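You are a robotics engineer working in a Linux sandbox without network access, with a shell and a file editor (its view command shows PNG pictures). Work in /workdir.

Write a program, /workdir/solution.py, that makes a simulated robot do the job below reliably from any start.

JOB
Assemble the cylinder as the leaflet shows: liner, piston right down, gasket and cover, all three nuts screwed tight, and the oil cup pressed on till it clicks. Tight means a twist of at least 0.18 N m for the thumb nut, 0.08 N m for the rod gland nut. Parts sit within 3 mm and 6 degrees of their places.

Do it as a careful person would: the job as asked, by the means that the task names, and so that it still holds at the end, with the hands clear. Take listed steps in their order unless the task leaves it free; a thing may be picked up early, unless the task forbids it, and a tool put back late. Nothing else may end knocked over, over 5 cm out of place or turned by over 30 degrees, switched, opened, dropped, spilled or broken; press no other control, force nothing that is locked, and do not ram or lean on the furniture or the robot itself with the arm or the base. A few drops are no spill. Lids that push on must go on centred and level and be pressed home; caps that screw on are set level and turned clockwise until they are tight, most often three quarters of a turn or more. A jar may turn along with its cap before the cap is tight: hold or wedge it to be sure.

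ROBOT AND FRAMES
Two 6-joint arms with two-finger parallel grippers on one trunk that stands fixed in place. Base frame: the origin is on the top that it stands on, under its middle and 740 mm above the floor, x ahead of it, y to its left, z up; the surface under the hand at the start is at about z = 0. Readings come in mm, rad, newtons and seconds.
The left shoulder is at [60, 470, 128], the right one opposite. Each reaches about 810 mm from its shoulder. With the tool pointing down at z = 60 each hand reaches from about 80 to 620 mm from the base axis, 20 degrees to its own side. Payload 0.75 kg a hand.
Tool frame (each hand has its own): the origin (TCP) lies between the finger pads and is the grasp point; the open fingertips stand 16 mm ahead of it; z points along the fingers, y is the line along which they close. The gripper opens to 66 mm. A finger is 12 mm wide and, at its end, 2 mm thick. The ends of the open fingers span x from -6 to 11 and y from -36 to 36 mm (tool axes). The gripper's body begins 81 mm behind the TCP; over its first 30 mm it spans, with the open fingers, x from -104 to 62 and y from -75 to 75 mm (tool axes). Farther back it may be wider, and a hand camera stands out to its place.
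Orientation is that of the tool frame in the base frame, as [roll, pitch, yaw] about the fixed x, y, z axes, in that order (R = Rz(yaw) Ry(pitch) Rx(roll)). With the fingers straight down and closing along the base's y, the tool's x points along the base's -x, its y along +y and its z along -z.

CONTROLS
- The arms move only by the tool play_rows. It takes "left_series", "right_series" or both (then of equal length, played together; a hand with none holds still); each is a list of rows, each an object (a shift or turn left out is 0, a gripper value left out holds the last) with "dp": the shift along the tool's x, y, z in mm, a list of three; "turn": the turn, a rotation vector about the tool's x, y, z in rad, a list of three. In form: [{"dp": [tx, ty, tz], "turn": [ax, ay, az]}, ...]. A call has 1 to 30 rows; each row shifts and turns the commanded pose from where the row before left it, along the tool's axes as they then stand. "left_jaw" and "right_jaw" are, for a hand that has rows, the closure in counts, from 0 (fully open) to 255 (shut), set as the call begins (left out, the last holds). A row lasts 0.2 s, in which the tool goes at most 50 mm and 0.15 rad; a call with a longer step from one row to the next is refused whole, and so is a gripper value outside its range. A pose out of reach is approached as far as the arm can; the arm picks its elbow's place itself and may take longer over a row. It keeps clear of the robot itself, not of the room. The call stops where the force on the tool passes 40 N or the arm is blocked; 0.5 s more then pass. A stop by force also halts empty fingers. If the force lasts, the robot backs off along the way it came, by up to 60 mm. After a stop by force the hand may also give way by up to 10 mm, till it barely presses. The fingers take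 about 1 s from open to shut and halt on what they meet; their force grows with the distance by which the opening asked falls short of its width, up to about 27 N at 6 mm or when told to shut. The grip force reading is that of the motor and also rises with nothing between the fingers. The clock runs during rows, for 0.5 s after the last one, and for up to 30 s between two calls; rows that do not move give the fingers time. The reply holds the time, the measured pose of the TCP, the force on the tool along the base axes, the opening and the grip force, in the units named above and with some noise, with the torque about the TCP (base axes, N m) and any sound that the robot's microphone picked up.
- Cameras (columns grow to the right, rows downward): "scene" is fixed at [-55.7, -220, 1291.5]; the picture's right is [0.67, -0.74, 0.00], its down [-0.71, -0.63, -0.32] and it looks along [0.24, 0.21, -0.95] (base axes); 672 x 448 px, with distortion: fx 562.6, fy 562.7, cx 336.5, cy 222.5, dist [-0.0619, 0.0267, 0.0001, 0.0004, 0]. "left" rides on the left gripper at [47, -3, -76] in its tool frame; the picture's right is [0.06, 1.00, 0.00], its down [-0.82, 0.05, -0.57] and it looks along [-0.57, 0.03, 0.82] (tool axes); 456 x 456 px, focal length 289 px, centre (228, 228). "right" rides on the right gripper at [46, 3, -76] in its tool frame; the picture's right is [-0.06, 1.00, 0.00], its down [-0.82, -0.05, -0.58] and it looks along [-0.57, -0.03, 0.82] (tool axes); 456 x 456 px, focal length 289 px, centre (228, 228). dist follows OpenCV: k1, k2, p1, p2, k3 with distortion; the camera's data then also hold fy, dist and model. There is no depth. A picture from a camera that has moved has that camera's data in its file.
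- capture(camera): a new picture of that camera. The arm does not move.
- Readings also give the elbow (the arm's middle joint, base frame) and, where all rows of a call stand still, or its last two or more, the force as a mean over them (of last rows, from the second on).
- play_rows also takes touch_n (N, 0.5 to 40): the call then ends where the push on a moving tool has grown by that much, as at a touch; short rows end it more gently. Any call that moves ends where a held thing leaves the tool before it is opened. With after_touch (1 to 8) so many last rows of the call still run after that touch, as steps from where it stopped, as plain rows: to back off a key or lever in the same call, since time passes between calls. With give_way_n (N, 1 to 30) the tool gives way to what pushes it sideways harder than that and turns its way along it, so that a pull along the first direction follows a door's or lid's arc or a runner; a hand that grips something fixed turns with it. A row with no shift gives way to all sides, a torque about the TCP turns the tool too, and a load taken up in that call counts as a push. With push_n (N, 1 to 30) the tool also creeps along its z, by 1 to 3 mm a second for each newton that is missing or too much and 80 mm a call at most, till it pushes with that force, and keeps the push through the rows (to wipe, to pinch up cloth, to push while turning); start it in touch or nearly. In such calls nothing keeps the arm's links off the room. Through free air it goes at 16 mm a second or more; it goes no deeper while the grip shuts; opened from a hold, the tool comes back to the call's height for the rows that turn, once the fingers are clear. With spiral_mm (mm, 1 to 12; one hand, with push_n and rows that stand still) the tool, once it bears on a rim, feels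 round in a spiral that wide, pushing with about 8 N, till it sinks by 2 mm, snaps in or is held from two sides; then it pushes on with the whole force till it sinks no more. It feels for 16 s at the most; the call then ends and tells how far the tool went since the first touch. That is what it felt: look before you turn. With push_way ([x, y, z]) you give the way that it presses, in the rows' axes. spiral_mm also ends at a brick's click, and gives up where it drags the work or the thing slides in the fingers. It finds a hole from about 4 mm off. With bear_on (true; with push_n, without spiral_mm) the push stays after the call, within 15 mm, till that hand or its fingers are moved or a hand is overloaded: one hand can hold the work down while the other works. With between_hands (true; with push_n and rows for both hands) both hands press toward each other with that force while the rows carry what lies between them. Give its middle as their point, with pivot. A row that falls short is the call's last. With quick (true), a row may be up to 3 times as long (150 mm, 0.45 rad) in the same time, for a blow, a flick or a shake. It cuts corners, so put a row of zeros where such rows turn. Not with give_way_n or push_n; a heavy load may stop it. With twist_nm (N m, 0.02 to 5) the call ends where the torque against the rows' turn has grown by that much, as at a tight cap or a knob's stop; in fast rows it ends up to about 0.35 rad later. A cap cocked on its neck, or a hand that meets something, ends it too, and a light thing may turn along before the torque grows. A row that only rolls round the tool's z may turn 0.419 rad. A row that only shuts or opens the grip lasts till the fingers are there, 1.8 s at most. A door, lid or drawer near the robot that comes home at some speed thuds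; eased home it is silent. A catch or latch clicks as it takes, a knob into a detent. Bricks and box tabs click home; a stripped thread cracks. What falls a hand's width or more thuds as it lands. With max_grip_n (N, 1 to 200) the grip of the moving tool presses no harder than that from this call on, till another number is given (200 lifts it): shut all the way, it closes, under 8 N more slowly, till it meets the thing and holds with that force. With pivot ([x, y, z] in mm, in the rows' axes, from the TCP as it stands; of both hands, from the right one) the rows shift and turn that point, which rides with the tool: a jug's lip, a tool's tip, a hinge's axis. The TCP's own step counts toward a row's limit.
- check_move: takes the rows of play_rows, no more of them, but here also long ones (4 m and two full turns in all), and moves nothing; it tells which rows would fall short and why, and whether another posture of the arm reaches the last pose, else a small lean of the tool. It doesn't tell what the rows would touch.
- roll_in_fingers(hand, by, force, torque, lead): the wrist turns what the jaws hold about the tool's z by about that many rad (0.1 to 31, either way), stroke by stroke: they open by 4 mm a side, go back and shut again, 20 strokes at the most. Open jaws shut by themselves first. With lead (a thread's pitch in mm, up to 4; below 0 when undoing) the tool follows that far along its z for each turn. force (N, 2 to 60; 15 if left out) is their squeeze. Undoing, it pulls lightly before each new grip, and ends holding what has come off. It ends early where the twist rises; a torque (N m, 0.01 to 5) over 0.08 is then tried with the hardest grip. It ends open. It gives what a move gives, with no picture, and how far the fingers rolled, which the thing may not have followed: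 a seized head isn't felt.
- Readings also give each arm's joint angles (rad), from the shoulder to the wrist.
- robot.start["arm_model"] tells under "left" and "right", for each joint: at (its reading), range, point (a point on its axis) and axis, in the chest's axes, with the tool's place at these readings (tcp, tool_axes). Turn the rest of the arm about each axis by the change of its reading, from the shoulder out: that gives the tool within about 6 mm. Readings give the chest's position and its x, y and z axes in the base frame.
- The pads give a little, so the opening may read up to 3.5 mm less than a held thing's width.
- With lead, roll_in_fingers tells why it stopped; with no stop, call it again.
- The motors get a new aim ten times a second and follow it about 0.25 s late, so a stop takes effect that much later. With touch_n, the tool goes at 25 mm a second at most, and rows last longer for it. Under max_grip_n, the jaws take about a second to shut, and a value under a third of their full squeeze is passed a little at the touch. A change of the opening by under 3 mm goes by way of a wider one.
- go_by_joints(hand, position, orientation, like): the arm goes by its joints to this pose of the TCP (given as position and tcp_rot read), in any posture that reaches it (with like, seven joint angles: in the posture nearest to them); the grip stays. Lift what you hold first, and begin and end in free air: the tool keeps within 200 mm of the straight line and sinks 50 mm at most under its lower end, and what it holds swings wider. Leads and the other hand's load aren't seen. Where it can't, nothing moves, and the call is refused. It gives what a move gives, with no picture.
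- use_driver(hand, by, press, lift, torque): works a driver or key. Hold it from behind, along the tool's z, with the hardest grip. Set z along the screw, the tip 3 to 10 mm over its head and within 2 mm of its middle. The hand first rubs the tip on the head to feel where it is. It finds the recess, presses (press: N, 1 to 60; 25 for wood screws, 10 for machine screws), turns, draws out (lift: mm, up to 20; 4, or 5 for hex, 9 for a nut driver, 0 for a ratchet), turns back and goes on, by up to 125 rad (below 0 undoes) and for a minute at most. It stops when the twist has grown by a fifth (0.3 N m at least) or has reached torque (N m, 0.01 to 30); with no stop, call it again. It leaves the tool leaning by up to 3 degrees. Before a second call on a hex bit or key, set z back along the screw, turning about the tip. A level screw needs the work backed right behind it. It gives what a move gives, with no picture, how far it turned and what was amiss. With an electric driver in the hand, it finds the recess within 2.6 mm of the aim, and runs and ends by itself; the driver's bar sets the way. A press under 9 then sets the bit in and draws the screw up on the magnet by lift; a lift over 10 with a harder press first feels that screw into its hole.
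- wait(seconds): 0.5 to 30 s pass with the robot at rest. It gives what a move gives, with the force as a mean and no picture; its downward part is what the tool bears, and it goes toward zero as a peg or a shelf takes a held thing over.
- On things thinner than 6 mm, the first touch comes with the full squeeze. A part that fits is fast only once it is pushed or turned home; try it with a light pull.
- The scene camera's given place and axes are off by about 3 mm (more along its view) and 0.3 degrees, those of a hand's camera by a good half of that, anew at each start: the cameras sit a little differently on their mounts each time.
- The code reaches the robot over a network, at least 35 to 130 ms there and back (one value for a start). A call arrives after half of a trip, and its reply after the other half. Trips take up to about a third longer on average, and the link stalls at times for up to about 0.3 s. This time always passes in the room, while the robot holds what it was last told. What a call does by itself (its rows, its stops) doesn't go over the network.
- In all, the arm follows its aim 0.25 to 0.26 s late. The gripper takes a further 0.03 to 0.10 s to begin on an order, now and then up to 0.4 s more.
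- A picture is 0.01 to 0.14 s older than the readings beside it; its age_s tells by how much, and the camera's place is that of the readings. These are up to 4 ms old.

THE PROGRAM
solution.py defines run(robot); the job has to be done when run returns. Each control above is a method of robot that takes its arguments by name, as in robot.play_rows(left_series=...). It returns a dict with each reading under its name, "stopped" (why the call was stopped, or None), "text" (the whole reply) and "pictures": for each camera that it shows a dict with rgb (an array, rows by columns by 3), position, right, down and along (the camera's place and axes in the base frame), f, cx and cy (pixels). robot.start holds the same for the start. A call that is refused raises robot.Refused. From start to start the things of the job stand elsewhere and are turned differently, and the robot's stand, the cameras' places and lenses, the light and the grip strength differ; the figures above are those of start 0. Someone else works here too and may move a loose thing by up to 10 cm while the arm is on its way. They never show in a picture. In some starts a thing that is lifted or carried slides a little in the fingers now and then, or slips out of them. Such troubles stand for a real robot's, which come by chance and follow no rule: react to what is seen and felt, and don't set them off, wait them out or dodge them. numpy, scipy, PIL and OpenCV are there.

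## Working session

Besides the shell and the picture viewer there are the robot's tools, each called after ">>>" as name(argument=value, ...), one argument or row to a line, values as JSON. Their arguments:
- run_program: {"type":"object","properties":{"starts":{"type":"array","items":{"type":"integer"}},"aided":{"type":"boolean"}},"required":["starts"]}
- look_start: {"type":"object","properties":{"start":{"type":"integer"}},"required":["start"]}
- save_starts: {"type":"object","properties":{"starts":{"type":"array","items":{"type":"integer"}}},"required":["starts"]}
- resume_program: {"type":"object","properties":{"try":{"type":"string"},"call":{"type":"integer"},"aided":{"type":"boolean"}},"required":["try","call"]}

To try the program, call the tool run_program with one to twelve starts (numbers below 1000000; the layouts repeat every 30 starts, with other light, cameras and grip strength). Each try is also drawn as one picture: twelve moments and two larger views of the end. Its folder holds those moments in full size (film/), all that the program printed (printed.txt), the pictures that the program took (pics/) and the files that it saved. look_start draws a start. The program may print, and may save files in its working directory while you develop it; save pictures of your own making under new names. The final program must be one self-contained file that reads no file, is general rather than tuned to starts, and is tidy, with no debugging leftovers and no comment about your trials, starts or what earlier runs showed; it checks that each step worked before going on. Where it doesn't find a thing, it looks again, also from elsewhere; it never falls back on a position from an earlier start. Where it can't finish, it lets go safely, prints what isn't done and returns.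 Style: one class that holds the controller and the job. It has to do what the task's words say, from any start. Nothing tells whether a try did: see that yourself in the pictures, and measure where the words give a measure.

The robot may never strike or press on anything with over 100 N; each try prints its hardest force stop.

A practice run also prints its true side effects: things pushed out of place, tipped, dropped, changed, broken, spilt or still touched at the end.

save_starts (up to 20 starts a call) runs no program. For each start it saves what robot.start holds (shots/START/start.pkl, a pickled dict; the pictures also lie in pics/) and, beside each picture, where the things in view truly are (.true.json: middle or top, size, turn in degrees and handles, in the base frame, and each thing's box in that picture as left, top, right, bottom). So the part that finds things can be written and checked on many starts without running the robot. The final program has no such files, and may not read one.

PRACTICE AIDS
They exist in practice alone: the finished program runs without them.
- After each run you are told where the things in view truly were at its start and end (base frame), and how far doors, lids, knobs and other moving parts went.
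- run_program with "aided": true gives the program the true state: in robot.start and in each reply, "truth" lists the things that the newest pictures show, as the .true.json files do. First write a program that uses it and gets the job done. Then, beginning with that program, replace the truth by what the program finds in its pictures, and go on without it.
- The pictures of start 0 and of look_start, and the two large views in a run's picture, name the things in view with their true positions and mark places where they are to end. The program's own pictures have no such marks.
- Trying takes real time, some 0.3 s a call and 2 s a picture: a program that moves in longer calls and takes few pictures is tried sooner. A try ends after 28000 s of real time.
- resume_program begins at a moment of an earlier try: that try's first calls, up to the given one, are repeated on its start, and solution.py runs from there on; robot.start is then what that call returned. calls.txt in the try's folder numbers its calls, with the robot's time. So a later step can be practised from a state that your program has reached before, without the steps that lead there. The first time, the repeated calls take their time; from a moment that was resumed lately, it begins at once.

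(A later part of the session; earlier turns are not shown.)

```bash
cd /workdir && cat src/d_kinematics.py src/e_parts.py src/f_moving.py
```

```text
# ---------------------------------------------------------------------------- arm kinematics

JOINTS = [0, 1, 3, 4, 5, 6]
# What sets the true tool off from the read one: joint offsets, sag of shoulder and elbow, two link
# lengths, shift and lean of the arm's foot, shift and turn of the hand. These are their spreads.
ERROR_SPREADS = np.r_[[DEG] * 3, [3 * DEG] * 3, [0.7 * DEG] * 2, 2, 2, 7, 7, 3, [0.3 * DEG] * 2, [1.2] * 3, [0.3 * DEG] * 3]


def forward(arm, joints, lengths=None):
    """The tool's pose and the elbow's place at these joint readings."""
    upper, fore = arm.lengths[:2] if lengths is None else np.moveaxis(lengths, -1, 0)
    waist, shoulder, elbow, roll, pitch, spin = np.moveaxis(joints * arm.senses, -1, 0)
    at_elbow = shift(arm.shoulder) @ about(Z, waist) @ about(Y, shoulder + arm.bend) @ along(Z, upper)
    at_wrist = at_elbow @ about(Y, elbow - arm.bend) @ along(Z, fore) @ about(Z, roll)
    return at_wrist @ about(Y, pitch) @ about(Z, spin) @ along(Z, arm.lengths[2]), at_elbow[..., :3, 3]


def backward(arm, pose):
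    """The joint readings for a read pose; the arm is stretched toward one out of its reach."""
    upper, fore, hand = arm.lengths
    wrist = pose[..., :3, 3] - hand * pose[..., :3, 2] - arm.shoulder
    span = np.linalg.norm(wrist, axis=-1)
    fold = np.arccos(np.clip((span ** 2 - upper ** 2 - fore ** 2) / (2 * upper * fore), -1, 1))
    waist = np.arctan2(wrist[..., 1], wrist[..., 0])
    lean = np.arccos(wrist[..., 2] / span) - np.arctan2(fore * np.sin(fold), upper + fore * np.cos(fold))
    rest = about(Y, -lean - fold) @ about(Z, -waist) @ pose
    return arm.senses * np.stack([
        waist, lean - arm.bend, fold + arm.bend, np.arctan2(rest[..., 1, 2], rest[..., 0, 2]),
        tilt(rest), np.arctan2(rest[..., 2, 1], -rest[..., 2, 0])], -1)


def stretch(arm, joints):
    """How far out the wrist is, in units of half a metre; the shoulder's load goes with it."""
    return (arm.lengths[0] * np.sin(joints[..., 1:2] + arm.bend)
            + arm.lengths[1] * np.sin(joints[..., 1:2] + joints[..., 2:3])) / 500


def lead(arm, joints, slack):
    """How far the aims lie from the joints; slack runs from -1 to 1 across each joint's dead band."""
    return slack * dead_band(arm, joints) - stretch(arm, joints) * [0, 0.5 * DEG, 0, 0, 0, 0]


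def dead_band(arm, joints):
    """The half widths of the joints' friction, taken on the small side so as never to overshoot."""
    return (np.array([0.07, 0.05, 0.18, 0.06, 0.09, 0.07]) + stretch(arm, joints) * [0, 0.58, 0, 0, 0, 0]) * DEG


def true_pose(arm, joints, errors=None):
    """Where the tool truly is at these joint readings."""
    errors = arm.errors if errors is None else errors
    bent = joints + errors[..., :6]
    bent[..., 1:3] += errors[..., 6:8] * (stretch(arm, joints) - 1)
    tool = forward(arm, bent, arm.lengths[:2] + errors[..., 8:10])[0]
    foot = shift(arm.shoulder + errors[..., 10:13]) @ turn(errors[..., 13:15] @ [X, Y]) @ shift(-arm.shoulder)
    return foot @ tool @ shift(errors[..., 15:18]) @ turn(errors[..., 18:21])


def solve(arm, pose):
    """The joint readings at which the tool truly has this pose."""
    joints = backward(arm, pose) - arm.errors[:6]
    for _ in range(4):
        ideal = forward(arm, joints + arm.errors[:6])[0]
        joints = backward(arm, pose @ inverse(true_pose(arm, joints)) @ ideal) - arm.errors[:6]
    return joints


def leeway(arm, joints):
    """The angle left to a joint limit, a straight elbow or wrist, or a shoulder so unloaded that it has play."""
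    fold = joints[..., 2] - arm.bend + min(arm.errors[2], 0)
    limits = np.minimum(joints - arm.ranges[:, 0], arm.ranges[:, 1] - joints).min(-1)
    return np.min([limits - 0.08, fold - 0.27, joints[..., 4] - 0.3, 1.5 * (stretch(arm, joints)[..., 0] - 0.25)], axis=0)


def spaced(arm, route):
    """Close joint readings along a route, and how far the tool has gone or turned at each."""
    fine = np.vstack([route[:1]] + [np.linspace(a, b, 31)[1:] for a, b in zip(route, route[1:])])
    poses = forward(arm, fine)[0]
    steps = twist(poses[:-1], poses[1:])
    lengths = np.maximum(np.linalg.norm(steps[:, :3], axis=1), 290 * np.linalg.norm(steps[:, 3:], axis=1))
    return fine, np.r_[0, np.cumsum(lengths + 1e-6)]


def resampled(fine, gone, marks):
    return np.stack([np.interp(marks, gone, column) for column in fine.T], 1)


def calibrate(arm):
    """Fits the arm's errors to its sightings of the casting, most closely to those in the latest posture."""
    joints = np.array([s.joints for s in arm.sightings])
    seen = np.array([s.seen for s in arm.sightings])
    casting = np.array([s.casting for s in arm.sightings])
    apart = np.linalg.norm((joints - joints[-1]) * [3, 3, 2, 1, 1, 0.5], axis=1)
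    age = np.arange(len(joints))[::-1]
    slack = 0.04 + 0.3 * np.tanh(apart) + 0.1 * np.tanh(age / 3)
    whiten = np.array([np.linalg.inv(np.linalg.cholesky(s.scatter + np.diag([k ** 2] * 3 + [(k / 200) ** 2] * 3)))
                       for s, k in zip(arm.sightings, slack)])
    probes = np.vstack([np.zeros(len(ERROR_SPREADS)), np.diag(ERROR_SPREADS) * 1e-3])
    for round_ in range(5):
        misses = twist(casting, true_pose(arm, joints, (arm.errors + probes)[:, None]) @ arm.mount @ seen)
        misses = np.einsum("nij,knj->kni", whiten, misses)
        trust = 1 / np.sqrt(1 + (misses[0] ** 2).sum(1) / 25 * (round_ > 1))
        misses = (misses * trust[:, None]).reshape(len(probes), -1)
        rates = (misses[1:] - misses[0]) / 1e-3
        normal = rates @ rates.T + np.eye(len(rates))
        arm.errors = arm.errors - ERROR_SPREADS * np.linalg.solve(
            normal, rates @ misses[0] + arm.errors / ERROR_SPREADS)
    arm.doubts = (np.linalg.cholesky(np.linalg.inv(normal)) * ERROR_SPREADS[:, None]).T




# ---------------------------------------------------------------------------- the parts

def hold(height, width, bite, lean=180, yaws=(0,)):
    """A way to hold a part: at this height and across this width, the fingertips reaching bite mm past it,
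    the tool leaning by up to lean degrees from the part's axis and turned to one of the yaws. With a bite
    below 0 the fingertips go on from there till they feel the ground."""
    return Record(height=height, width=width, bite=bite, gap=min(width + 22, FULL_GAP), yaws=np.array(yaws) * DEG,
                  leans=[angle * DEG for angle in range(-165, 181, 15) if abs(angle) <= lean])


def part(name, form, seat, hover, entry, caught, holds, release=0.0, lean=45, twist=0.0):
    """seat: its place on the casting. hover, entry, caught, release: the heights above the seat at which it clears
    what stands about, begins to go in, is surely in, and must be let go. It is fitted in the first of the holds,
    the tool leaning by up to lean degrees. twist: the torque that makes a nut tight."""
    is_round = abs(form.high[0] - form.high[1]) < 1
    return Record(name=name, form=form, seat=np.array(seat, float), hover=hover, entry=entry, caught=caught,
                  holds=holds, release=release, lean=lean * DEG, twist=twist, round=is_round,
                  spins=about(Z, np.arange(24) * 15 * DEG if is_round else np.array([0, np.pi])),
                  bulk=7.0 if form is PISTON else form.high[2] / 2, pose=None, last_seen=None, fitted=False)


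def parts_list():
    return [part("liner", LINER, (0, 0, 14), 78, 56.1, 25, [hold(49, 37.7, 7)], release=20),
            part("piston", PISTON, (0, 0, 14), 78, 56.1, 8, [hold(88, 8, 8, 105), hold(45, 8, 4, 105)]),
            part("gasket", GASKET, (0, 0, 70.1), 60, 17.1, 12, [hold(1, 56, 5, 45), hold(1, 56, -2, 15)], release=7.5),
            part("cover", COVER, (0, 0, 72.1), 62, 41.4, 4,
                 [hold(14.5, 21.6, 4.5, 30, range(0, 180, 15)), hold(4.5, 56, 2.7)]),
            *[part("thumb nut", THUMB_NUT, (*stud, 79.3), 32, 7.9, 6.9, [hold(19, 25.4, 5)], lean=0, twist=0.18)
              for stud in STUDS],
            part("gland nut", GLAND_NUT, (0, 0, 91), 44, 22.5, 6, [hold(8.5, 24.2, 4.5)], lean=0, twist=0.08),
            part("oil cup", OIL_CUP, (*NIPPLE, 48.5), 46, 8.4, 10, [hold(21, 19.5, 5)], lean=15)]


def grasps(arm, item):
    """The ways in which this arm may hold a part, each with the part's pose in the tool."""
    found = []
    for way in item.holds:
        for lean, yaw in itertools.product(way.leans, way.yaws):
            pad = [-arm.errors[15] if item.twist and lean == 0 else 2.5, 0, FINGERTIP - way.bite]
            tool = about(Z, yaw + np.pi / 2) @ along(Z, way.height) @ about(Y, -lean) @ DOWN @ inverse(shift(pad))
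            found.append(Record(arm=arm, hold=way, lean=lean, grip=inverse(tool),
                                fits=way.height == item.holds[0].height and abs(lean) <= item.lean))
    return found


def resting(item, places, turns):
    """The part's poses when it rests on these places in these turns."""
    poses = turns @ along(Z, -item.bulk)
    return shift(places) @ along(Z, -carry(poses, np.vstack(item.form.blocks))[..., 2].min(-1)) @ poses


def jaw_counts(gap):
    return int(np.clip(round(255 * (1 - gap / FULL_GAP)), 0, 255))


STAND_OFF = 55.0
LIFT = 35.0
SPIN_LIMIT = 2.85
Setback = RuntimeError


class CylinderAssembly:
    """The controller of both arms and the job."""

    def __init__(self, robot):
        self.robot = robot
        self.parts = parts_list()
        self.casting = None
        self.board = None
        self.leaflet = None
        self.heard = set()
        self.random = np.random.default_rng(0)
        self.arms = [self.make_arm(side, robot.start) for side in ("left", "right")]
        self.note(robot.start)
        for arm in self.arms:
            self.find_mount(arm, robot.start["pictures"][arm.side])

    # ------------------------------------------------------------------------ moving

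    @staticmethod
    def make_arm(side, start):
        model = start["arm_model"][side]
        points = np.array([*np.array(model["point"])[[1, 3, 5]], model["tcp"]])
        upper = points[1] - points[0]
        sense = np.sign(model["axis"][0][2])
        return Record(side=side, shoulder=points[0] + start["chest position"],
                      lengths=np.linalg.norm(np.diff(points, axis=0), axis=1),
                      bend=np.arctan2(upper @ np.cross(model["axis"][1], Z), upper[2]) - model["at"][1],
                      senses=np.array([sense, 1, 1, sense, 1, sense]), ranges=np.array(model["range"])[JOINTS],
                      errors=np.zeros(len(ERROR_SPREADS)), doubts=np.diag(ERROR_SPREADS), sightings=[],
                      slack=np.zeros(6), mount_score=-1.0, parked=False, held=None, hold=None, grip=None)

    def note(self, reply):
        """Takes over the readings of a reply."""
        for arm in self.arms:
            pose = shift(reply[f"{arm.side}_position"])
            pose[:3, :3] = Rotation.from_euler("xyz", reply[f"{arm.side}_tcp_rot"]).as_matrix()
            arm.joints = backward(arm, pose)
            arm.gap = reply[f"{arm.side}_finger_gap"]
            arm.force = np.array(reply[f"{arm.side}_force"])
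        if "snap" in str(reply.get("heard")):
            self.heard.add("snap")
        return reply

    @staticmethod
    def tool(arm):
        return true_pose(arm, arm.joints)

    def follow(self, arm, path, gap=None, rest=1, **options):
        """Plays a path of joint readings, leading each joint by its friction; tells why it stopped."""
        if gap is not None:
            options[f"{arm.side}_jaw"] = jaw_counts(gap)
        for first in range(0, len(path), 30 - rest):
            points = np.vstack([arm.joints, path[first:first + 30 - rest]])
            bands, slacks = dead_band(arm, points), [arm.slack]
            for step, band in zip(np.diff(points, axis=0), bands[1:]):
                slacks.append(np.clip(slacks[-1] + step * [1, 8, 4, 1, 1, 1] / band, -1, 1))
            poses = forward(arm, points + lead(arm, points, np.array(slacks)))[0]
            rows = [{"dp": step[:3].tolist(), "turn": step[3:].tolist()}
                    for step in twist(np.eye(4), inverse(poses[:-1]) @ poses[1:])]
            reply = self.note(self.robot.play_rows(
                **{f"{arm.side}_series": rows + [{"dp": [0, 0, 0]}] * rest}, **options))
            moved = arm.joints - points[0]
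            if reply["stopped"] or "out of reach" in reply["text"]:
                arm.slack = np.zeros(6)
                return reply["stopped"] or "out of reach"
            arm.slack = np.clip(slacks[-1] + (points[-1] - arm.joints) / bands[-1], -1, 1)
            sliding = (abs(moved) > 0.15 * DEG) & (slacks[-1] * (points[-1] - points[-2]) > 0)
            arm.slack[sliding] = np.sign(slacks[-1][sliding])
        return None

    def glide(self, arm, pose, pace=12.0, **options):
        """Moves the tool along a straight line, by about pace mm a row."""
        start = self.tool(arm)
        by = twist(start, pose)
        count = int(np.ceil(max(np.linalg.norm(by[:3]) / pace, np.linalg.norm(by[3:]) / 0.08, 1)))
        path = solve(arm, twisted(start, np.outer(np.arange(1, count + 1) / count, by)))
        return self.follow(arm, path, **options)

    def steer(self, arm, frame, by, **options):
        """Makes a small twist of a frame fixed in the tool, sparing a joint that would have to reverse."""
        here = self.tool(arm) @ frame
        weights = 1 / np.array([0.3, 0.3, 1.2, 0.5 * DEG, 0.5 * DEG, 0.3 * DEG])
        rates = twist(here, true_pose(arm, arm.joints + 1e-5 * np.eye(6)) @ frame) * weights / 1e-5
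        choices = []
        for spared in ((), (1,), (2,)):
            step, used = np.zeros(6), np.setdiff1d(range(6), spared)
            step[used] = np.linalg.lstsq(rates[used].T, by * weights, rcond=None)[0]
            crossing = abs(np.sign(step) - arm.slack) * (step != 0) * dead_band(arm, arm.joints)
            doubt = np.minimum(0.4 * crossing, 3 * abs(step))[1:3, None] * rates[1:3]
            choices.append((((step @ rates - by * weights) ** 2).sum() + (doubt ** 2).sum(), step))
        step = min(choices, key=lambda choice: choice[0])[1]
        count = int(np.linalg.norm(by[:3]) / 4) + 1
        return self.follow(arm, arm.joints + np.outer(np.arange(1, count + 1) / count, step), rest=0, **options)

    def set_gap(self, arm, gap, **options):
        self.note(self.robot.play_rows(**{f"{arm.side}_series": [{"dp": [0, 0, 0]}] * 2,
                                          f"{arm.side}_jaw": jaw_counts(gap)}, **options))

    def fixtures(self):
        fixed = [(POST, np.eye(4))] + [(ARM_BASE, shift(arm.shoulder * [1, 1, 0])) for arm in self.arms]
        if self.board is not None:
            fixed += [(CASTING, self.casting)] + [(form, self.board) for form in (BOARD, REST_BLOCKS, WALL)]
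        if self.leaflet is not None:
            fixed.append((LEAFLET, self.leaflet))
        return fixed

    def ground(self, point):
        """The height of what lies under a point."""
        column = np.c_[np.tile(point[:2], (120, 1)), np.arange(120) + 0.5]
        inside = np.min([depth_outside(form, pose, column) for form, pose in (
            (BOARD, self.board), (GASKET_REST, self.board), (CASTING, self.casting))], axis=0) < 0
        return (column[:, 2] + 0.5)[inside].max(initial=0)

    def standing(self, but=None):
        """The shapes and poses of the parts that are known and not in a hand."""
        return [(item.form, item.pose) for item in self.parts
                if item.pose is not None and item is not but and all(arm.held is not item for arm in self.arms)]

    def missing(self):
        return [item for item in self.parts if item.pose is None]

    def floor(self):
        """The height that the hands keep above while some part may be anywhere."""
        return max([BOARD_TOP + item.form.high[2] for item in self.missing()], default=0)

    def clearance(self, arm, joints, gap, load=None, but=None):
        """The least distance of hand, forearm and load (a shape and its pose in the tool) from anything."""
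        tools = true_pose(arm, joints)
        spheres = hand_spheres(gap)
        if load is not None:
            spheres = np.vstack([spheres, np.pad(carry(load[1], load[0].edges[::2, :3]), ((0, 0), (0, 1)))])
        points = carry(tools, spheres[:, :3])
        forearm = np.linspace(points[:, len(hand_spheres(gap)) - 1], forward(arm, joints)[1], 5, axis=1)[:, 1:]
        points = np.concatenate([points, forearm], 1)
        radii = np.r_[spheres[:, 3], [45] * 4]
        flat = points.reshape(-1, 3)
        distance = flat[:, 2] - self.floor()
        for form, pose in self.fixtures() + self.standing(but):
            corners = carry(pose, np.vstack(form.blocks))
            near = ((flat > corners.min(0) - 75) & (flat < corners.max(0) + 75)).all(1)
            distance[near] = np.minimum(distance[near], depth_outside(form, pose, flat[near]))
        return (distance.reshape(len(joints), -1) - radii).min(1)

    def travel(self, arm, goal, gap=None, homing=False):
        """Takes the arm to these joint readings on the shortest way found that is clear."""
        for other in self.arms:
            if other is not arm and not other.parked and not homing:
                self.park(other)
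        arm.parked = False
        width = arm.gap if gap is None else max(gap, arm.gap)
        for margin, detours in ((22, 0), (22, 60), (13, 0), (13, 120), (6, 120)):
            route = self.find_route(arm, goal, width, margin, detours)
            if route is not None:
                break
        else:
            raise Setback("no clear way for the arm")
        fine, gone = spaced(arm, route)
        count = int(gone[-1] / 32) + 1
        speeds = np.r_[0.4, np.ones(count), 0.6, 0.25] if count > 1 else np.ones(2)
        stopped = self.follow(arm, resampled(fine, gone, np.cumsum(speeds) / speeds.sum() * gone[-1]), gap)
        if stopped:
            raise Setback(f"the arm was stopped on its way: {stopped}")

    def park(self, arm):
        """Takes the hand out to its side, clear of the work and of the scene camera's view."""
        side = np.sign(arm.shoulder[1])
        pose = shift(arm.shoulder + [200, -side * 40, 100]) @ about(Z, -side * 0.4) @ DOWN
        self.travel(arm, backward(arm, pose), None if arm.held else FULL_GAP, homing=True)
        arm.parked = True

    def find_route(self, arm, goal, gap, margin, detours):
        """A chain of joint readings that keeps a margin, which may dwindle toward both ends."""
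        load = (arm.held.form, arm.grip) if arm.held else None
        ends = np.array([arm.joints, goal])
        tools = true_pose(arm, ends)
        least = self.clearance(arm, ends, gap, load) - 1.5

        def is_clear(joints):
            away = twist(tools[:, None], true_pose(arm, joints))
            wanted = np.minimum((least[:, None] + 0.12 * np.linalg.norm(away[..., :3], axis=2)).min(0), margin)
            return self.clearance(arm, joints, gap, load) >= wanted

        lifts = np.array([along(Z, up) @ tools @ along(Z, -back) for up, back in (
            (0, 25), (0, 60), (25, 0), (50, 0), (80, 0), (120, 0), (170, 0))]).reshape(-1, 4, 4)
        noise = self.random.normal([0, -0.8, 0.2, 0, 0, 0], [0.5, 0.6, 0.8, 0.3, 0.8, 0.3], (detours, 6))
        between = ends[0] + self.random.uniform(-0.2, 1.2, (detours, 1)).clip(0, 1) * (ends[1] - ends[0])
        stops = np.vstack([solve(arm, lifts), between + np.geomspace(0.05, 0.7, detours)[:, None] * noise])
        stops = stops[leeway(arm, stops) > -0.05]
        stops = np.vstack([ends, stops[is_clear(stops)]])
        costs = np.linalg.norm((stops[:, None] - stops) * [6, 6, 4, 2, 2, 1], axis=2) + 0.1
        checked = set()
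        for _ in range(150):
            before = dijkstra(costs, indices=0, return_predecessors=True)[1]
            if before[1] < 0:
                return None
            chain = [1]
            while chain[0]:
                chain.insert(0, before[chain[0]])
            for leg in set(zip(chain, chain[1:])) - checked:
                fine, gone = spaced(arm, stops[list(leg)])
                if not is_clear(resampled(fine, gone, np.linspace(0, gone[-1], int(gone[-1] / 10) + 3))).all():
                    costs[leg] = np.inf
                    break
                checked.add(leg)
            else:
                return stops[chain]
        return None
```

```bash
cd /workdir && cat src/g_looking.py src/h_planning.py
```

```text
    # ------------------------------------------------------------------------ looking

    def find_mount(self, arm, picture):
        """Finds where the hand's camera sits from where the fingers show in its picture."""
        view = make_view(picture)
        view.pose = inverse(forward(arm, arm.joints)[0]) @ view.pose
        fingers = max((fit([view], [finger_edges(arm.gap)], shift(start), stiffness([5] * 3 + [1e-4] * 3), (9, 5, 3, 2))
                       for start in itertools.product((-4, -2, 0, 2, 4), (-2, 0, 2), (-3, 0, 3))), key=evidence)
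        if fingers.score > arm.mount_score:
            arm.mount, arm.mount_score = inverse(fingers.pose) @ view.pose, fingers.score

    def look(self, arm):
        """A picture from the hand, which also serves to correct the arm's readings."""
        before = arm.joints
        self.note(self.robot.wait(seconds=0.5))
        arm.slack = np.clip(arm.slack + (before - arm.joints) / dead_band(arm, before), -1, 1)
        view = make_view(self.robot.capture(camera=arm.side)["pictures"][arm.side])
        view.joints, view.pose = arm.joints, arm.mount
        view.free = cv2.dilate(silhouette(view, finger_blocks(arm.gap)), np.ones((5, 5))) == 0
        view.pose = self.tool(arm) @ arm.mount
        view.gauge = self.gauge(arm, view)
        view.pose = self.tool(arm) @ arm.mount
        return view

    def gauge(self, arm, view):
        """Finds the casting in the view, from afar with its board, and corrects the arm's errors or, if the
        casting has been pushed, its place."""
        over = np.linalg.norm(twist(self.casting, self.tool(arm))[:2]) < 70 and len(arm.sightings) > 2
        forms = [CASTING] if over else [CASTING, displaced(BOARD, inverse(self.casting) @ self.board)]
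        doubts = twist(self.casting, true_pose(arm, arm.joints, arm.errors + arm.doubts) @ arm.mount
                       @ inverse(view.pose) @ self.casting)
        prior = np.linalg.inv(4 * doubts.T @ doubts + np.diag([0.6 ** 2] * 3 + [0.003 ** 2] * 3))
        blockers = self.standing() + ([(arm.held.form, self.tool(arm) @ arm.grip)] if arm.held else [])
        practised = len(arm.sightings) > 2
        reaches = (6, 4, 2.5) if practised else (12, 8, 5, 3, 2.5)
        found = fit([view], forms, self.casting, prior, reaches, blockers)
        if found.score < 0.7 and found.count > 70:
            prior = np.linalg.inv(np.linalg.inv(prior) + np.diag([10, 10, 0, 0, 0, 0.05]) ** 2)
            start = fit([view], [CASTING], match(view, CASTING, self.casting, 60)[1], prior, (10, 6), blockers).pose
            wider = fit([view], forms[:1] if practised else forms, start, prior, (12, 8, 5, 3, 2.5), blockers, self.casting)
            if practised and max(found.score, wider.score) < 0.5 and found.count > 150:
                wider = spot_casting(view, [CASTING])
            if wider.score > max(found.score + 0.08, 0.68) and wider.count > 70:
                found = wider
                if practised:
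                    self.move_casting(twisted(self.casting, twist(self.casting, found.pose) * [1, 1, 0, 0, 0, 1]))
        if found.score > 0.63 and found.count > (30 if practised else 150):
            arm.sightings.append(Record(
                joints=arm.joints, seen=inverse(view.pose) @ found.pose, casting=self.casting,
                scatter=np.linalg.inv(found.information / 3 + stiffness([100] * 3 + [1] * 3))))
            calibrate(arm)
        return found

    def move_casting(self, pose):
        """Notes a new place of the casting, and of the parts on it."""
        for item in self.parts:
            if item.pose is not None and abs(carry(inverse(self.casting), item.pose[None, :3, 3])[0, :2]).max() < 58:
                item.pose = pose @ inverse(self.casting) @ item.pose
        self.casting = pose

    def see_grip(self, arm):
        """Measures how the held part sits in the fingers."""
        item, view = arm.held, self.look(arm)
        view = Record(**{**vars(view), "pose": arm.mount, "free": np.ones_like(view.free), "blockers": [
            (shape(*(piece(corners=block) for block in finger_blocks(arm.gap))), np.eye(4))]})
        pinch = carry(arm.grip, [Z * arm.hold.height])[0]
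        lever = np.eye(6)
        lever[:3, 3:] = -np.cross(pinch - arm.grip[:3, 3], np.eye(3)).T
        prior = lever.T @ stiffness(np.r_[2, 0.3, 2, np.array([0.2, 0.2, 1.5] if item.twist else [0.6, 3, 1.5]) * DEG]) @ lever
        found = fit([view], [item.form], arm.grip, prior, (8, 5, 3, 2.5))
        if found.score < 0.7:
            prior = lever.T @ stiffness([4, 0.5, 4, DEG, 6 * DEG, 3 * DEG]) @ lever
            slid = max((fit([view], [item.form], shift(pinch + slide) @ about(Y, angle) @ shift(-pinch) @ arm.grip,
                            prior, (10, 6, 4, 2.5))
                        for slide in (0 * Z, 5 * Z, 5 * X, -5 * X) for angle in np.arange(-2, 3) * 10 * DEG), key=evidence)
            found = slid if slid.score > found.score + 0.08 else found
        if found.score > 0.6:
            arm.grip = found.pose
        return found

    def screens(self, item):
        """What may hide a part; it is taken a little lower, so as not to hide a flush edge."""
        return [(form, along(Z, -1.5) @ pose) for form, pose in [(CASTING, self.casting), *self.standing(item)]]

    def sight(self, arm, item, rise=0.7, lean=None):
        """Measures a part afresh in a new picture, given how far its height and tilt are in doubt; tells if
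        it was seen."""
        lean = lean or (DEG if tilt(item.pose) > DEG else 0.05 * DEG)
        view, screens = self.look(arm), self.screens(item)
        prior = stiffness([4, 4, rise, lean, lean, 1e-3 if item.round else 0.05])
        found = fit([view], [item.form], item.pose, prior, (10, 6, 3, 2.5), screens)
        if found.score < 0.68:
            start = match(view, item.form, item.pose, 45)[1]
            found = max(found, fit([view], [item.form], start, prior, (6, 3, 2.5), screens), key=evidence)
        if found.score > 0.62 and found.count > 15:
            item.pose = found.pose
            return True
        return False

    def settled(self, item, views, pose):
        """The part's best fit near a pose; it is taken to stand flat on the ground unless it plainly doesn't."""
        middle = along(Z, item.bulk)
        place = (pose @ middle)[:3, 3]
        views, screens = showing(views, place), self.screens(item)
        nudges = turn(np.array([0 * X, X, -X, Y, -Y]) * min(0.2, 6 / item.form.high[2]))
        best = max((fit(views, [item.form], start, loose(item, start, 4), (5, 3, 2.5), screens)
                    for start in pose @ middle @ nudges @ inverse(middle)), key=evidence)
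        if tilt(pose) < 20 * DEG:
            flat = shift([*place[:2], self.ground(place)]) @ swing(pose[:3, 2], Z) @ shift(-pose[:3, 3]) @ pose
            flat = fit(views, [item.form], flat, LEVEL, (5, 3, 2.5), screens)
            if flat.score > best.score - 0.03:
                return flat.pose
        if item.name in ("liner", "gasket") and tilt(best.pose) > np.pi / 2:
            return best.pose @ middle @ DOWN @ inverse(middle)
        return best.pose

    def heaps(self, views, count):
        """The places where the views show something that is not accounted for."""
        known = [thing for thing in self.fixtures() + self.standing() if thing[0] is not BOARD and thing[0] is not WALL]
        return [np.array([*place[:2], self.ground(place)]) for place in clutter(views, known, self.board, count)]

    def has_room(self, item, pose):
        """Whether the part can have this pose, or would be sunk in the table or in another thing."""
        points = carry(pose, item.form.edges[:, :3])
        return (points[:, 2].min() > -6 and all(depth_outside(*thing, points).min() > -6 for thing in self.fixtures())
                and all(depth_outside(*thing, points).min() > -2 for thing in self.standing()))

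    def locate(self, views, places=None):
        """Looks in the views for the missing parts, first as standing, then as lying or leaning."""
        for upright, least, spare in ((True, 0.73, 6), (False, 0.7, 2)):
            kinds = {item.name: item for item in self.missing()}.values()
            if not kinds:
                return
            finds = [(identify(views, item, place, attitudes(item, upright), self.screens(item)), item.name)
                     for place in places or self.heaps(views, len(kinds) + spare) for item in kinds]
            for found, name in sorted(finds, key=lambda find: -evidence(find[0])):
                item = next((item for item in self.missing() if item.name == name), None)
                if item and found.score > least and found.count > 40 and self.has_room(item, found.pose):
                    item.pose = self.settled(item, views, found.pose)

    def views_of(self, point, distances, arm=None, steep=40 * DEG, aim=30 * DEG):
        """Pictures of a point from different sides, taken by the given or else the nearer hand."""
        arm = arm or min(self.arms, key=lambda arm: np.linalg.norm(arm.shoulder - point))
        views = []
        for distance in distances:
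            eyes = [view.pose[:3, 3] for view in views]
            goals = (self.viewpoint(arm, point, distance + extra, steep, eyes, aim) for extra in (0, 40, 80, 140))
            goal = next((goal for goal in goals if goal is not None), None)
            if goal is not None:
                self.travel(arm, goal, FULL_GAP)
                views.append(self.look(arm))
        return views

    def overview(self, arm):
        """Pictures of this arm's side of the work area."""
        side = np.sign(arm.shoulder[1])
        return [view for x, y, steep in ((0, 200, 20), (100, 200, 25), (30, 280, 20)) for view in self.views_of(
            carry(self.board, [(x, side * y, 0)])[0], [340], arm, steep * DEG, 15 * DEG)]

    def survey(self):
        """Finds casting and leaflet, gauges both arms on the casting, and finds the parts."""
        for arm in self.arms:
            self.park(arm)
            if arm.mount_score < 0.85:
                self.find_mount(arm, self.robot.capture(camera=arm.side)["pictures"][arm.side])
        scene = make_view(self.robot.capture(camera="scene")["pictures"]["scene"])
        found = max((spot_casting(view, [CASTING, BOARD]) for view in (
            scene, make_view(self.robot.start["pictures"]["scene"]))), key=lambda found: found.score)
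        if found.score < 0.55:
            raise Setback("the casting is not in sight")
        self.casting = self.board = found.pose
        self.leaflet = spot_leaflet([scene], self.casting).pose
        views = []
        for arm in self.arms[::-1]:
            taken = self.views_of(self.casting[:3, 3] + 40 * Z, [260, 210, 210], arm, 45 * DEG)
            while len(arm.sightings) < 3 and len(taken) < 7:
                taken += self.views_of(self.casting[:3, 3] + 40 * Z, [300, 240], arm, 35 * DEG)
            if len(arm.sightings) < 2:
                raise Setback(f"the {arm.side} hand's camera does not find the casting")
            taken += self.overview(arm)
            for view in taken:
                view.pose = true_pose(arm, view.joints) @ arm.mount
            views += taken
        self.leaflet = fit(views, [LEAFLET], self.leaflet, LEVEL, (12, 8, 5, 3), [(CASTING, self.casting)]).pose
        self.search(views)

    def search(self, views):
        """Finds the missing parts in these views, and looks closely at whatever stays in doubt."""
        sought, visited = self.missing(), []
        self.locate(views)
        for item in sought:
            if item.pose is not None and tilt(item.pose) > 0.01:
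                views = views + self.views_of(carry(item.pose, [Z * item.bulk])[0], [200, 200])
                item.pose = self.settled(item, views, item.pose)
        while self.missing() and len(visited) < 3:
            places = [place for place in self.heaps(views, 6) if all(np.linalg.norm(place - seen) > 40 for seen in visited)]
            if not places:
                break
            visited.append(places[0])
            views = views + self.views_of(places[0] + 10 * Z, [200, 200])
            self.locate(views, places[:1])

    def find_again(self, item):
        """Looks for a part around where it was last seen, on its seat, and then everywhere."""
        if item.last_seen is not None:
            place = np.r_[item.last_seen[:2], self.ground(item.last_seen)]
            views = self.views_of(place, [220, 220])
            seat = self.seat(item)
            found = max((fit(views, [item.form], along(Z, height) @ seat, loose(item, seat, 3), (6, 4, 2.5),
                             self.screens(item)) for height in np.arange(0, item.entry + 4, 4)), key=evidence)
            if found.score > 0.75 and found.count > 40 and np.linalg.norm(place - seat[:3, 3]) < 100:
                item.pose = found.pose
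            self.locate(views, [place])
            if self.missing():
                self.search(views + self.views_of(place, [340, 340], steep=20 * DEG, aim=15 * DEG))
        if item.pose is None:
            self.search([view for arm in self.arms for view in self.overview(arm) + self.views_of(
                self.casting[:3, 3] - 90 * X, [300], arm, 20 * DEG, 15 * DEG)])
        if item.pose is None:
            raise Setback(f"the {item.name} is not to be found")

    # ------------------------------------------------------------------------ planning

    def strain(self, arm, poses, gap, but=None, room=1.5, spin=0.0):
        """A cost for each series of tool poses (... x n x 4 x 4), infinite if it cannot be taken."""
        series = poses.reshape(-1, *poses.shape[-3:])
        cost = np.full(len(series), np.inf)
        plausible = np.flatnonzero((series[:, 0, 2, 2] < -0.45) & (abs(series[:, 0, 2, 1]) < 0.45))
        for first in range(0, len(plausible), 400):
            chosen = plausible[first:first + 400]
            joints = solve(arm, series[chosen].reshape(-1, 4, 4)).reshape(len(chosen), -1, 6)
            free = leeway(arm, joints).min(1)
            able = (free > 0) & (abs(np.diff(joints, axis=1)).max((1, 2), initial=0) < 1.2)
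            if able.any():
                joints = joints[able]
                clear = self.clearance(arm, joints.reshape(-1, 6), gap, but=but).reshape(len(joints), -1).min(1)
                wrist = joints[:, 0, 3] ** 2 + (joints[:, 0, 5] * arm.senses[5] - spin) ** 2
                cost[chosen[able]] = np.where(
                    clear > room, 3 * np.exp(-free[able] / 0.12) + 3 * np.exp(-clear / 4) + 0.15 * wrist, np.inf)
        return cost.reshape(poses.shape[:-3])

    def pick_costs(self, item, grasp, poses):
        """The costs of taking up, or setting down, a part that has these poses."""
        tools = poses @ inverse(grasp.grip)
        ways = np.stack([tools @ along(Z, -back) for back in (0, 20, STAND_OFF)] + [along(Z, LIFT) @ tools], -3)
        return self.strain(grasp.arm, ways, grasp.hold.gap, item) + 2 * (1 + tools[..., 2, 2]) + 3 * (grasp.hold.bite < 0)

    def fit_costs(self, item, grasp):
        """The costs of fitting a part, for each of the turns that it may have on its seat."""
        tools = self.seat(item) @ item.spins @ inverse(grasp.grip)
        ways = np.stack([along(Z, height) @ tools for height in np.linspace(item.release, item.hover, 3)], -3)
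        return 2 * self.strain(grasp.arm, ways, min(grasp.hold.width + 8, FULL_GAP), item, room=0.5,
                               spin=-5.0 if item.twist else 0.0) + 2 * abs(grasp.lean) - 1.5 * bool(item.twist)

    def free_places(self, item):
        """Poses in which the part may be let go for a new grip, their costs, and the index of the one that each
        comes to rest in. A part that is far from upright may also be laid down, or let fall over."""
        spots = carry(self.board, [(x, y, 0) for x in (-150, -50, 15, 80) for y in (-270, -200, -130, 130, 200, 270)])
        spots[:, 2] = [self.ground(spot) for spot in spots]
        spots = spots[np.argsort(np.linalg.norm(spots - item.pose[:3, 3], axis=1))]
        radius = item.form.high[0] + 12
        things = [thing for thing in self.fixtures() + self.standing(item) if thing[0] is not BOARD]
        spots = [spot for spot in spots if all(self.ground(spot + radius * way) == spot[2] for way in (X, Y, -X, -Y))
                 and all(depth_outside(form, pose, spot[None] + 3 * Z) > radius + 20 for form, pose in things)]
        headings = about(Z, np.arange(12) * 30 * DEG)
        turns = np.eye(4)[None] if item.round else headings
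        ends = np.arange(len(turns))
        if tilt(item.pose) > 40 * DEG:
            spots = spots[:7]
            tilts = (90, 120) if item.round else (40,)
            ends = np.r_[ends, np.tile(np.arange(12) + item.round, len(tilts))]
            turns = np.vstack([turns, *(headings @ about(Y, angle * DEG) for angle in tilts)])
        places = resting(item, np.reshape(spots, (-1, 1, 3)), turns).reshape(-1, 4, 4)
        ends = np.add.outer(np.arange(len(spots)) * len(turns), ends).ravel()
        corners = carry(places[ends], np.vstack(item.form.blocks))
        room = np.min([depth_outside(form, pose, corners.reshape(-1, 3)) for form, pose in things], axis=0)
        room = room.reshape(corners.shape[:2]).min(1)
        return places, np.where(room > 4, 4 + 3 * (ends != np.arange(len(ends))) + 20 * np.exp(-room / 10), np.inf), ends

    def plan(self, item):
        """The first step of the best way to the part's seat: a grasp, the part's pose as that grasp takes
        it, and a place to set it down at for a new grip (None if it can go straight to its seat)."""
        options = [grasp for arm in self.arms for grasp in grasps(arm, item)]
        taking = np.array([self.pick_costs(item, grasp, item.pose @ item.spins) for grasp in options])
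        fitting = np.array([self.fit_costs(item, grasp).min() if grasp.fits else np.inf for grasp in options])
        onward = fitting
        if (taking.min(1) + fitting).min() > 7:
            places, tolls, ends = self.free_places(item)
            places = places[:, None] @ item.spins[::2 if item.round else 1]
            table = np.array([self.pick_costs(item, grasp, places) for grasp in options])
            for _ in range(3):
                via = table + (tolls + (table.min(2) + onward[:, None]).min(0)[ends])[:, None]
                onward = np.minimum(fitting, via.min((1, 2), initial=np.inf))
        best = np.argmin(taking.min(1) + onward)
        if taking[best].min() + onward[best] == np.inf:
            self.lose(item)
            raise Setback(f"no hand can get at the {item.name}")
        place = None if onward[best] == fitting[best] else places.reshape(-1, 4, 4)[via[best].argmin()]
        return options[best], item.pose @ item.spins[taking[best].argmin()], place

    def viewpoint(self, arm, point, distance, steep, unlike=(), aim=30 * DEG):
        """Joint readings from which the hand's camera sees a point, if possible from a new side; steep and
        aim are the line of sight's angles to the vertical and to the fingers."""
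        yaws, leans = (grid.ravel() for grid in np.meshgrid(np.arange(24) * 15 * DEG, np.arange(-25, 40, 12) * DEG))
        target = arm.mount[:3, 3] + distance * np.array([-np.sin(aim), 0, np.cos(aim)])
        tools = shift(point) @ about(Z, yaws) @ about(Y, -leans) @ DOWN @ shift(-target)
        cost = self.strain(arm, tools[:, None], FULL_GAP, room=20) + 2 * (leans + aim - steep) ** 2
        eyes = (tools @ arm.mount)[:, :3, 3]
        for eye in unlike:
            cost += 3 * np.exp(-np.linalg.norm(unit(eyes - point) - unit(eye - point), axis=1) / 0.4)
        return solve(arm, tools[cost.argmin()]) if cost.min() < np.inf else None

    def seat(self, item):
        return self.casting @ shift(item.seat)

    def height(self, item, pose, aside=3.5):
        """How high a part with this pose is over its seat; infinite if it is not upright over it."""
        miss = twist(self.seat(item), pose)
        turned = not item.round and abs(np.sin(miss[5])) > 0.1
        return np.inf if np.linalg.norm(miss[:2]) > aside or tilt(pose) > 10 * DEG or turned else miss[2]
```

```bash
cd /workdir && cat src/i_handling.py; cat build.py lg.sh ed.py
```

```text
    # ------------------------------------------------------------------------ handling

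    def approach(self, arm, frame, goal, end=0.0, tolerance=0.6, way=-Z):
        """Brings a frame fixed in the tool along a way till it is end mm short of the goal, and never
        backs, since the joints jump where they reverse; tells if it arrived within the tolerance."""
        for _ in range(25):
            miss = twist(self.tool(arm) @ frame, goal)
            left = miss[:3] @ way - end
            aside = miss[:3] - (miss[:3] @ way) * way
            off = max(np.linalg.norm(aside), 40 * abs(miss[5]))
            if left < 1 and off < tolerance:
                return left > -2.5
            if left < -1.2:
                return False
            step = np.clip(0.35 * left + 0.3, 0.2, 7)
            stopped = self.steer(arm, frame, np.r_[0.7 * aside + step * way, 0.6 * miss[3:]])
            if stopped:
                raise Setback(f"the hand was stopped: {stopped}")
        return False

    def sink(self, arm, frame, goal, end, pace):
        """Lowers a frame fixed in the tool toward end mm above the goal, till the hand or what it holds bears
        on something; tells the height."""
        before = np.inf
        for _ in range(60):
            miss = twist(self.tool(arm) @ frame, goal)
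            left = -miss[2] - end
            if left < 0.7 or arm.force[2] > (8 if before - left < 1 else 13):
                break
            before = left
            if self.steer(arm, frame, np.r_[0.4 * miss[:2], -min(pace, 0.6 * left + 0.3), 0.4 * miss[3:]]):
                break
        if arm.held:
            self.check_hold(arm)
        return -twist(self.tool(arm) @ frame, goal)[2]

    def holds_part(self, arm):
        return arm.held is not None and -5 < arm.gap - arm.hold.width < 3

    def check_hold(self, arm):
        if not self.holds_part(arm):
            raise Setback(f"the {arm.held.name} is not in the fingers")

    def lose(self, item):
        item.last_seen, item.pose = item.pose[:3, 3], None

    def take(self, item, grasp, pose):
        """Closes a hand on a part."""
        arm, relative, item.pose = grasp.arm, inverse(grasp.grip), pose
        pads = along(Z, FINGERTIP - grasp.hold.bite)
        self.travel(arm, solve(arm, item.pose @ relative @ along(Z, -STAND_OFF)), FULL_GAP)
        for tolerance in (1.0, 1.2, 1.5, 2.0):
            if not self.sight(arm, item):
                self.lose(item)
                raise Setback(f"the {item.name} is not where it was")
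            tool = item.pose @ relative
            self.glide(arm, tool @ along(Z, -32), gap=grasp.hold.gap)
            self.approach(arm, pads, tool @ pads, 16, 2.0, tool[:3, 2])
            if self.sight(arm, item) and np.linalg.norm(twist(tool, item.pose @ relative)[:3]) < 4:
                tool = item.pose @ relative
                if self.approach(arm, pads, tool @ pads, 0, tolerance, tool[:3, 2]):
                    break
            self.glide(arm, self.tool(arm) @ along(Z, -45))
        else:
            raise Setback(f"the hand does not settle on the {item.name}")
        if grasp.hold.bite < 0:
            self.sink(arm, pads, tool @ pads, -7, 1.2)
        self.set_gap(arm, 0)
        arm.held, arm.hold, arm.grip = item, grasp.hold, inverse(self.tool(arm)) @ item.pose
        arm.grip[1, 3] -= carry(arm.grip, [Z * grasp.hold.height])[0, 1]
        self.check_hold(arm)

    def let_go(self, arm, gap):
        """Opens the fingers and draws them off the part."""
        self.set_gap(arm, min(gap, FULL_GAP))
        if arm.held:
            arm.held.pose, arm.held = self.tool(arm) @ arm.grip, None
        self.glide(arm, self.tool(arm) @ along(Z, -26), 6)
        self.glide(arm, self.tool(arm) @ along(Z, -24), gap=FULL_GAP)

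    def set_down(self, arm, place):
        """Sets the held part down at a place."""
        item = arm.held
        self.travel(arm, solve(arm, along(Z, LIFT) @ place @ inverse(arm.grip)))
        self.see_grip(arm)
        self.check_hold(arm)
        self.approach(arm, arm.grip, place, 6, 3.0)
        self.sink(arm, arm.grip, place, -2.5, 2)
        self.let_go(arm, arm.hold.width + 14)
        item.pose = place
        if tilt(place) > 0.01 or not self.sight(arm, item):
            self.lose(item)

    def insert(self, arm, item):
        """Carries the held part over its seat and lowers it till it has gone in, or bears on its thread."""
        self.heard.clear()
        self.see_grip(arm)
        costs = self.fit_costs(item, Record(arm=arm, hold=arm.hold, grip=arm.grip, lean=0))
        if costs.min() == np.inf or item.twist and tilt(DOWN @ arm.grip) > 4 * DEG:
            raise Setback(f"the {item.name} sits askew in the fingers")
        spin = item.spins[costs.argmin()]
        self.travel(arm, solve(arm, along(Z, item.hover) @ self.seat(item) @ spin @ inverse(arm.grip)))
        for tolerance in (0.8, 0.7, 0.6, 0.8, 1.0):
            self.check_hold(arm)
            self.see_grip(arm)
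            self.approach(arm, arm.grip, self.seat(item) @ spin, item.entry + 11, 2.0)
            self.see_grip(arm)
            goal = self.seat(item) @ spin
            if self.approach(arm, arm.grip, goal, item.entry + 2, tolerance):
                height = self.sink(arm, arm.grip, goal, item.entry - 6, 2)
                self.see_grip(arm)
                if height < item.entry - 4:
                    self.sink(arm, arm.grip, goal, item.release or -3, 4)
                if "snap" in self.heard or self.has_caught(arm, item):
                    return
            self.glide(arm, along(Z, item.entry + 22) @ goal @ inverse(arm.grip), 6)
        raise Setback(f"the {item.name} does not go in")

    def has_caught(self, arm, item):
        """Whether the held part has gone in. A nut is given a first turn, which is undone if it does not take."""
        height = self.height(item, self.tool(arm) @ arm.grip, 2 if item.twist else 6)
        if not item.twist or height > item.caught + 2:
            return height < item.caught
        start = arm.joints[5] * arm.senses[5]
        self.roll(arm, SPIN_LIMIT - start, twist_nm=0.08)
        self.see_grip(arm)
        if self.height(item, self.tool(arm) @ arm.grip) < item.caught:
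            return True
        self.roll(arm, start - arm.joints[5] * arm.senses[5])
        return False

    def roll(self, arm, angle, pace=0.41, gap=None, **options):
        """Turns the hand about its own axis, after setting the fingers; tells the torque that resists at the end."""
        count = int(abs(angle) / pace) + 1
        rows = [{"turn": [0, 0, angle / count]}] * count
        if gap is not None:
            rows, options[f"{arm.side}_jaw"] = [{"dp": [0, 0, 0]}] + rows, jaw_counts(gap)
        reply = self.note(self.robot.play_rows(**{f"{arm.side}_series": rows}, **options))
        arm.slack[5] = np.sign(angle) * arm.senses[5]
        return np.inf if reply["stopped"] else -forward(arm, arm.joints)[0][:3, 2] @ reply[f"{arm.side}_moment"]

    def regrip(self, arm, item):
        """Opens, turns the hand back, centres it on the nut and shuts it; tells the nut's height."""
        way = item.holds[0]
        self.roll(arm, -SPIN_LIMIT - arm.joints[5] * arm.senses[5], gap=way.width + 7)
        height = self.height(item, item.pose) if self.sight(arm, item, 2.0) else np.inf
        if height == np.inf:
            self.lose(item)
            raise Setback(f"the {item.name} is not on its thread")
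        tips = shift([-arm.errors[15], -arm.errors[16], FINGERTIP])
        goal = self.seat(item)[:3, 3] + Z * (height + way.height - way.bite)
        for _ in range(6):
            here = self.tool(arm) @ tips
            miss = twist(here, shift(goal) @ swing(here[:3, 2], -Z) @ shift(-here[:3, 3]) @ here)
            if np.linalg.norm(miss[:2]) < 0.9 and -2 < miss[2] < 3.5:
                break
            self.steer(arm, tips, np.r_[0.7 * miss[:2], 0 if -1 < miss[2] < 3 else 0.6 * miss[2], 0.5 * miss[3:]])
        self.set_gap(arm, 0)
        return height

    def screw(self, arm, item):
        """Runs a nut that has caught its thread down stroke by stroke, and then tightens it slowly."""
        item.pose, arm.held = self.tool(arm) @ arm.grip, None
        torques = [0.04]
        while self.regrip(arm, item) > 2 or torques[-1] < 0.08:
            if len(torques) > 16:
                raise Setback(f"the {item.name} does not run down its thread")
            torques.append(self.roll(arm, SPIN_LIMIT - arm.joints[5] * arm.senses[5], twist_nm=0.08))
        friction, most = np.clip(np.median([torque for torque in torques if torque < 0.08]), 0.02, 0.06), 0
        for _ in range(5):
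            before = 0
            for _ in range(7):
                torque = self.roll(arm, 0.1, 0.05) - friction
                if torque == np.inf:
                    break
                most, before = max(most, min(torque, before)), torque
                if most > item.twist + 0.02 and torque > item.twist + 0.06:
                    return
            self.regrip(arm, item)
        if most < item.twist + 0.01:
            raise Setback(f"the {item.name} does not get tight")

    def press(self, arm, item):
        """Presses the cup down on its nipple till it clicks."""
        for force in (10, 14, 18, 24):
            if "snap" in self.heard:
                return
            self.note(self.robot.play_rows(**{f"{arm.side}_series": [{"dp": [0, 0, 0]}] * 6}, push_n=force,
                                           push_way=(-self.tool(arm)[2, :3]).tolist()))
            arm.slack = np.zeros(6)
        if "snap" not in self.heard:
            raise Setback(f"the {item.name} does not click")

    def check_seat(self, arm, item):
        """Looks whether a part sits in its place, if need be from other sides."""
        top, eyes = self.seat(item)[:3, 3] + Z * item.form.high[2], []
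        for distance in (190, 230, 270, None):
            item.pose = self.seat(item)
            if self.sight(arm, item, 3.0, 2 * DEG) and tilt(item.pose) < 4 * DEG and (
                    np.linalg.norm(twist(self.seat(item), item.pose)[:3]) < 2.6):
                return
            eyes.append((self.tool(arm) @ arm.mount)[:3, 3])
            goal = distance and self.viewpoint(arm, top, distance, 35 * DEG, eyes)
            if goal is not None:
                self.travel(arm, goal, FULL_GAP)
        self.lose(item)
        raise Setback(f"the {item.name} does not sit in its place")

    # ------------------------------------------------------------------------ the job

    def bring(self, item):
        """Brings a part onto its seat, by way of new grips if need be; tells the arm that then holds it,
        or None if the part has fallen into its place."""
        for _ in range(6):
            if item.pose is None:
                self.find_again(item)
            height = self.height(item, item.pose)
            if height < 2.5 and not item.twist:
                return None
            grasp, pose, place = self.plan(item)
            arm = grasp.arm
            self.take(item, grasp, pose)
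            if item.twist and height < item.caught:
                return arm
            self.glide(arm, along(Z, max(LIFT, item.hover - height)) @ item.pose @ inverse(arm.grip), 6)
            self.check_hold(arm)
            if place is None:
                self.insert(arm, item)
                return arm
            self.set_down(arm, place)
        raise Setback(f"the {item.name} does not come to stand within reach")

    def install(self, item):
        """Fits a part, makes it fast and checks it."""
        arm = self.bring(item)
        if arm:
            if item.twist:
                self.screw(arm, item)
            elif item.form is OIL_CUP:
                self.press(arm, item)
            self.let_go(arm, arm.hold.width + 8)
            self.check_seat(arm, item)
        item.fitted = True

    def recover(self):
        """After a setback, sets down what a hand holds, and brings the hands up clear of everything."""
        for arm in self.arms:
            if arm.parked:
                continue
            item = arm.held
            if self.holds_part(arm):
                self.glide(arm, along(Z, np.clip(150 - (self.tool(arm) @ arm.grip)[2, 3], 0, 90)) @ self.tool(arm), 8)
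            if self.holds_part(arm):
                self.see_grip(arm)
                places, tolls, _ = self.free_places(item)
                places = np.vstack([item.pose[None], places])[:, None] @ item.spins
                costs = self.pick_costs(item, Record(arm=arm, hold=arm.hold, grip=arm.grip), places)
                costs += np.r_[20 * (tilt(item.pose) > 3 * DEG), tolls][:, None]
                self.set_down(arm, places.reshape(-1, 4, 4)[costs.argmin()])
            else:
                self.let_go(arm, arm.gap + 10)
                if item:
                    self.lose(item)
            self.glide(arm, along(Z, np.clip(140 - self.tool(arm)[2, 3], 0, 90)) @ self.tool(arm))

    def attempt(self, step, *arguments, tries=6):
        """Runs a step, and again after each setback; tells if it succeeded."""
        for _ in range(tries):
            try:
                step(*arguments)
                return True
            except (Setback, self.robot.Refused) as trouble:
                print(f"Setback: {trouble}.")
                if step != self.recover and self.casting is not None:
                    self.attempt(self.recover, tries=3)
        return False

    def run(self):
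        if self.attempt(self.survey, tries=2):
            for item in self.parts:
                if not self.attempt(self.install, item):
                    break
        for arm in self.arms:
            if not arm.parked:
                self.attempt(self.park, arm, tries=2)
        left = [item.name for item in self.parts if not item.fitted]
        print("Not done: " + ", ".join(left) + "." if left else "The cylinder is assembled.")


def run(robot):
    CylinderAssembly(robot).run()
import glob
open('/workdir/core.py','w').write(''.join(open(f).read() for f in sorted(glob.glob('/workdir/src/*.py'))))
#!/bin/bash
# short view of a log
grep -E "===|plan|False|Setback|STOPPED|RIG|HEARD|search|slow|weak|recover|Error|sink to (-|[0-9]\.|20)|roll 0.10|find again|inf spin|grip 0\.[0-6]|\['0\.[0-6]" $1/log.txt | cut -c1-${2:-150}
def sub(p,*pairs):
    p='/workdir/'+p;s=open(p).read()
    for a,b in pairs:
        assert s.count(a)==1,(p,a,s.count(a))
        s=s.replace(a,b)
    open(p,'w').write(s)
```

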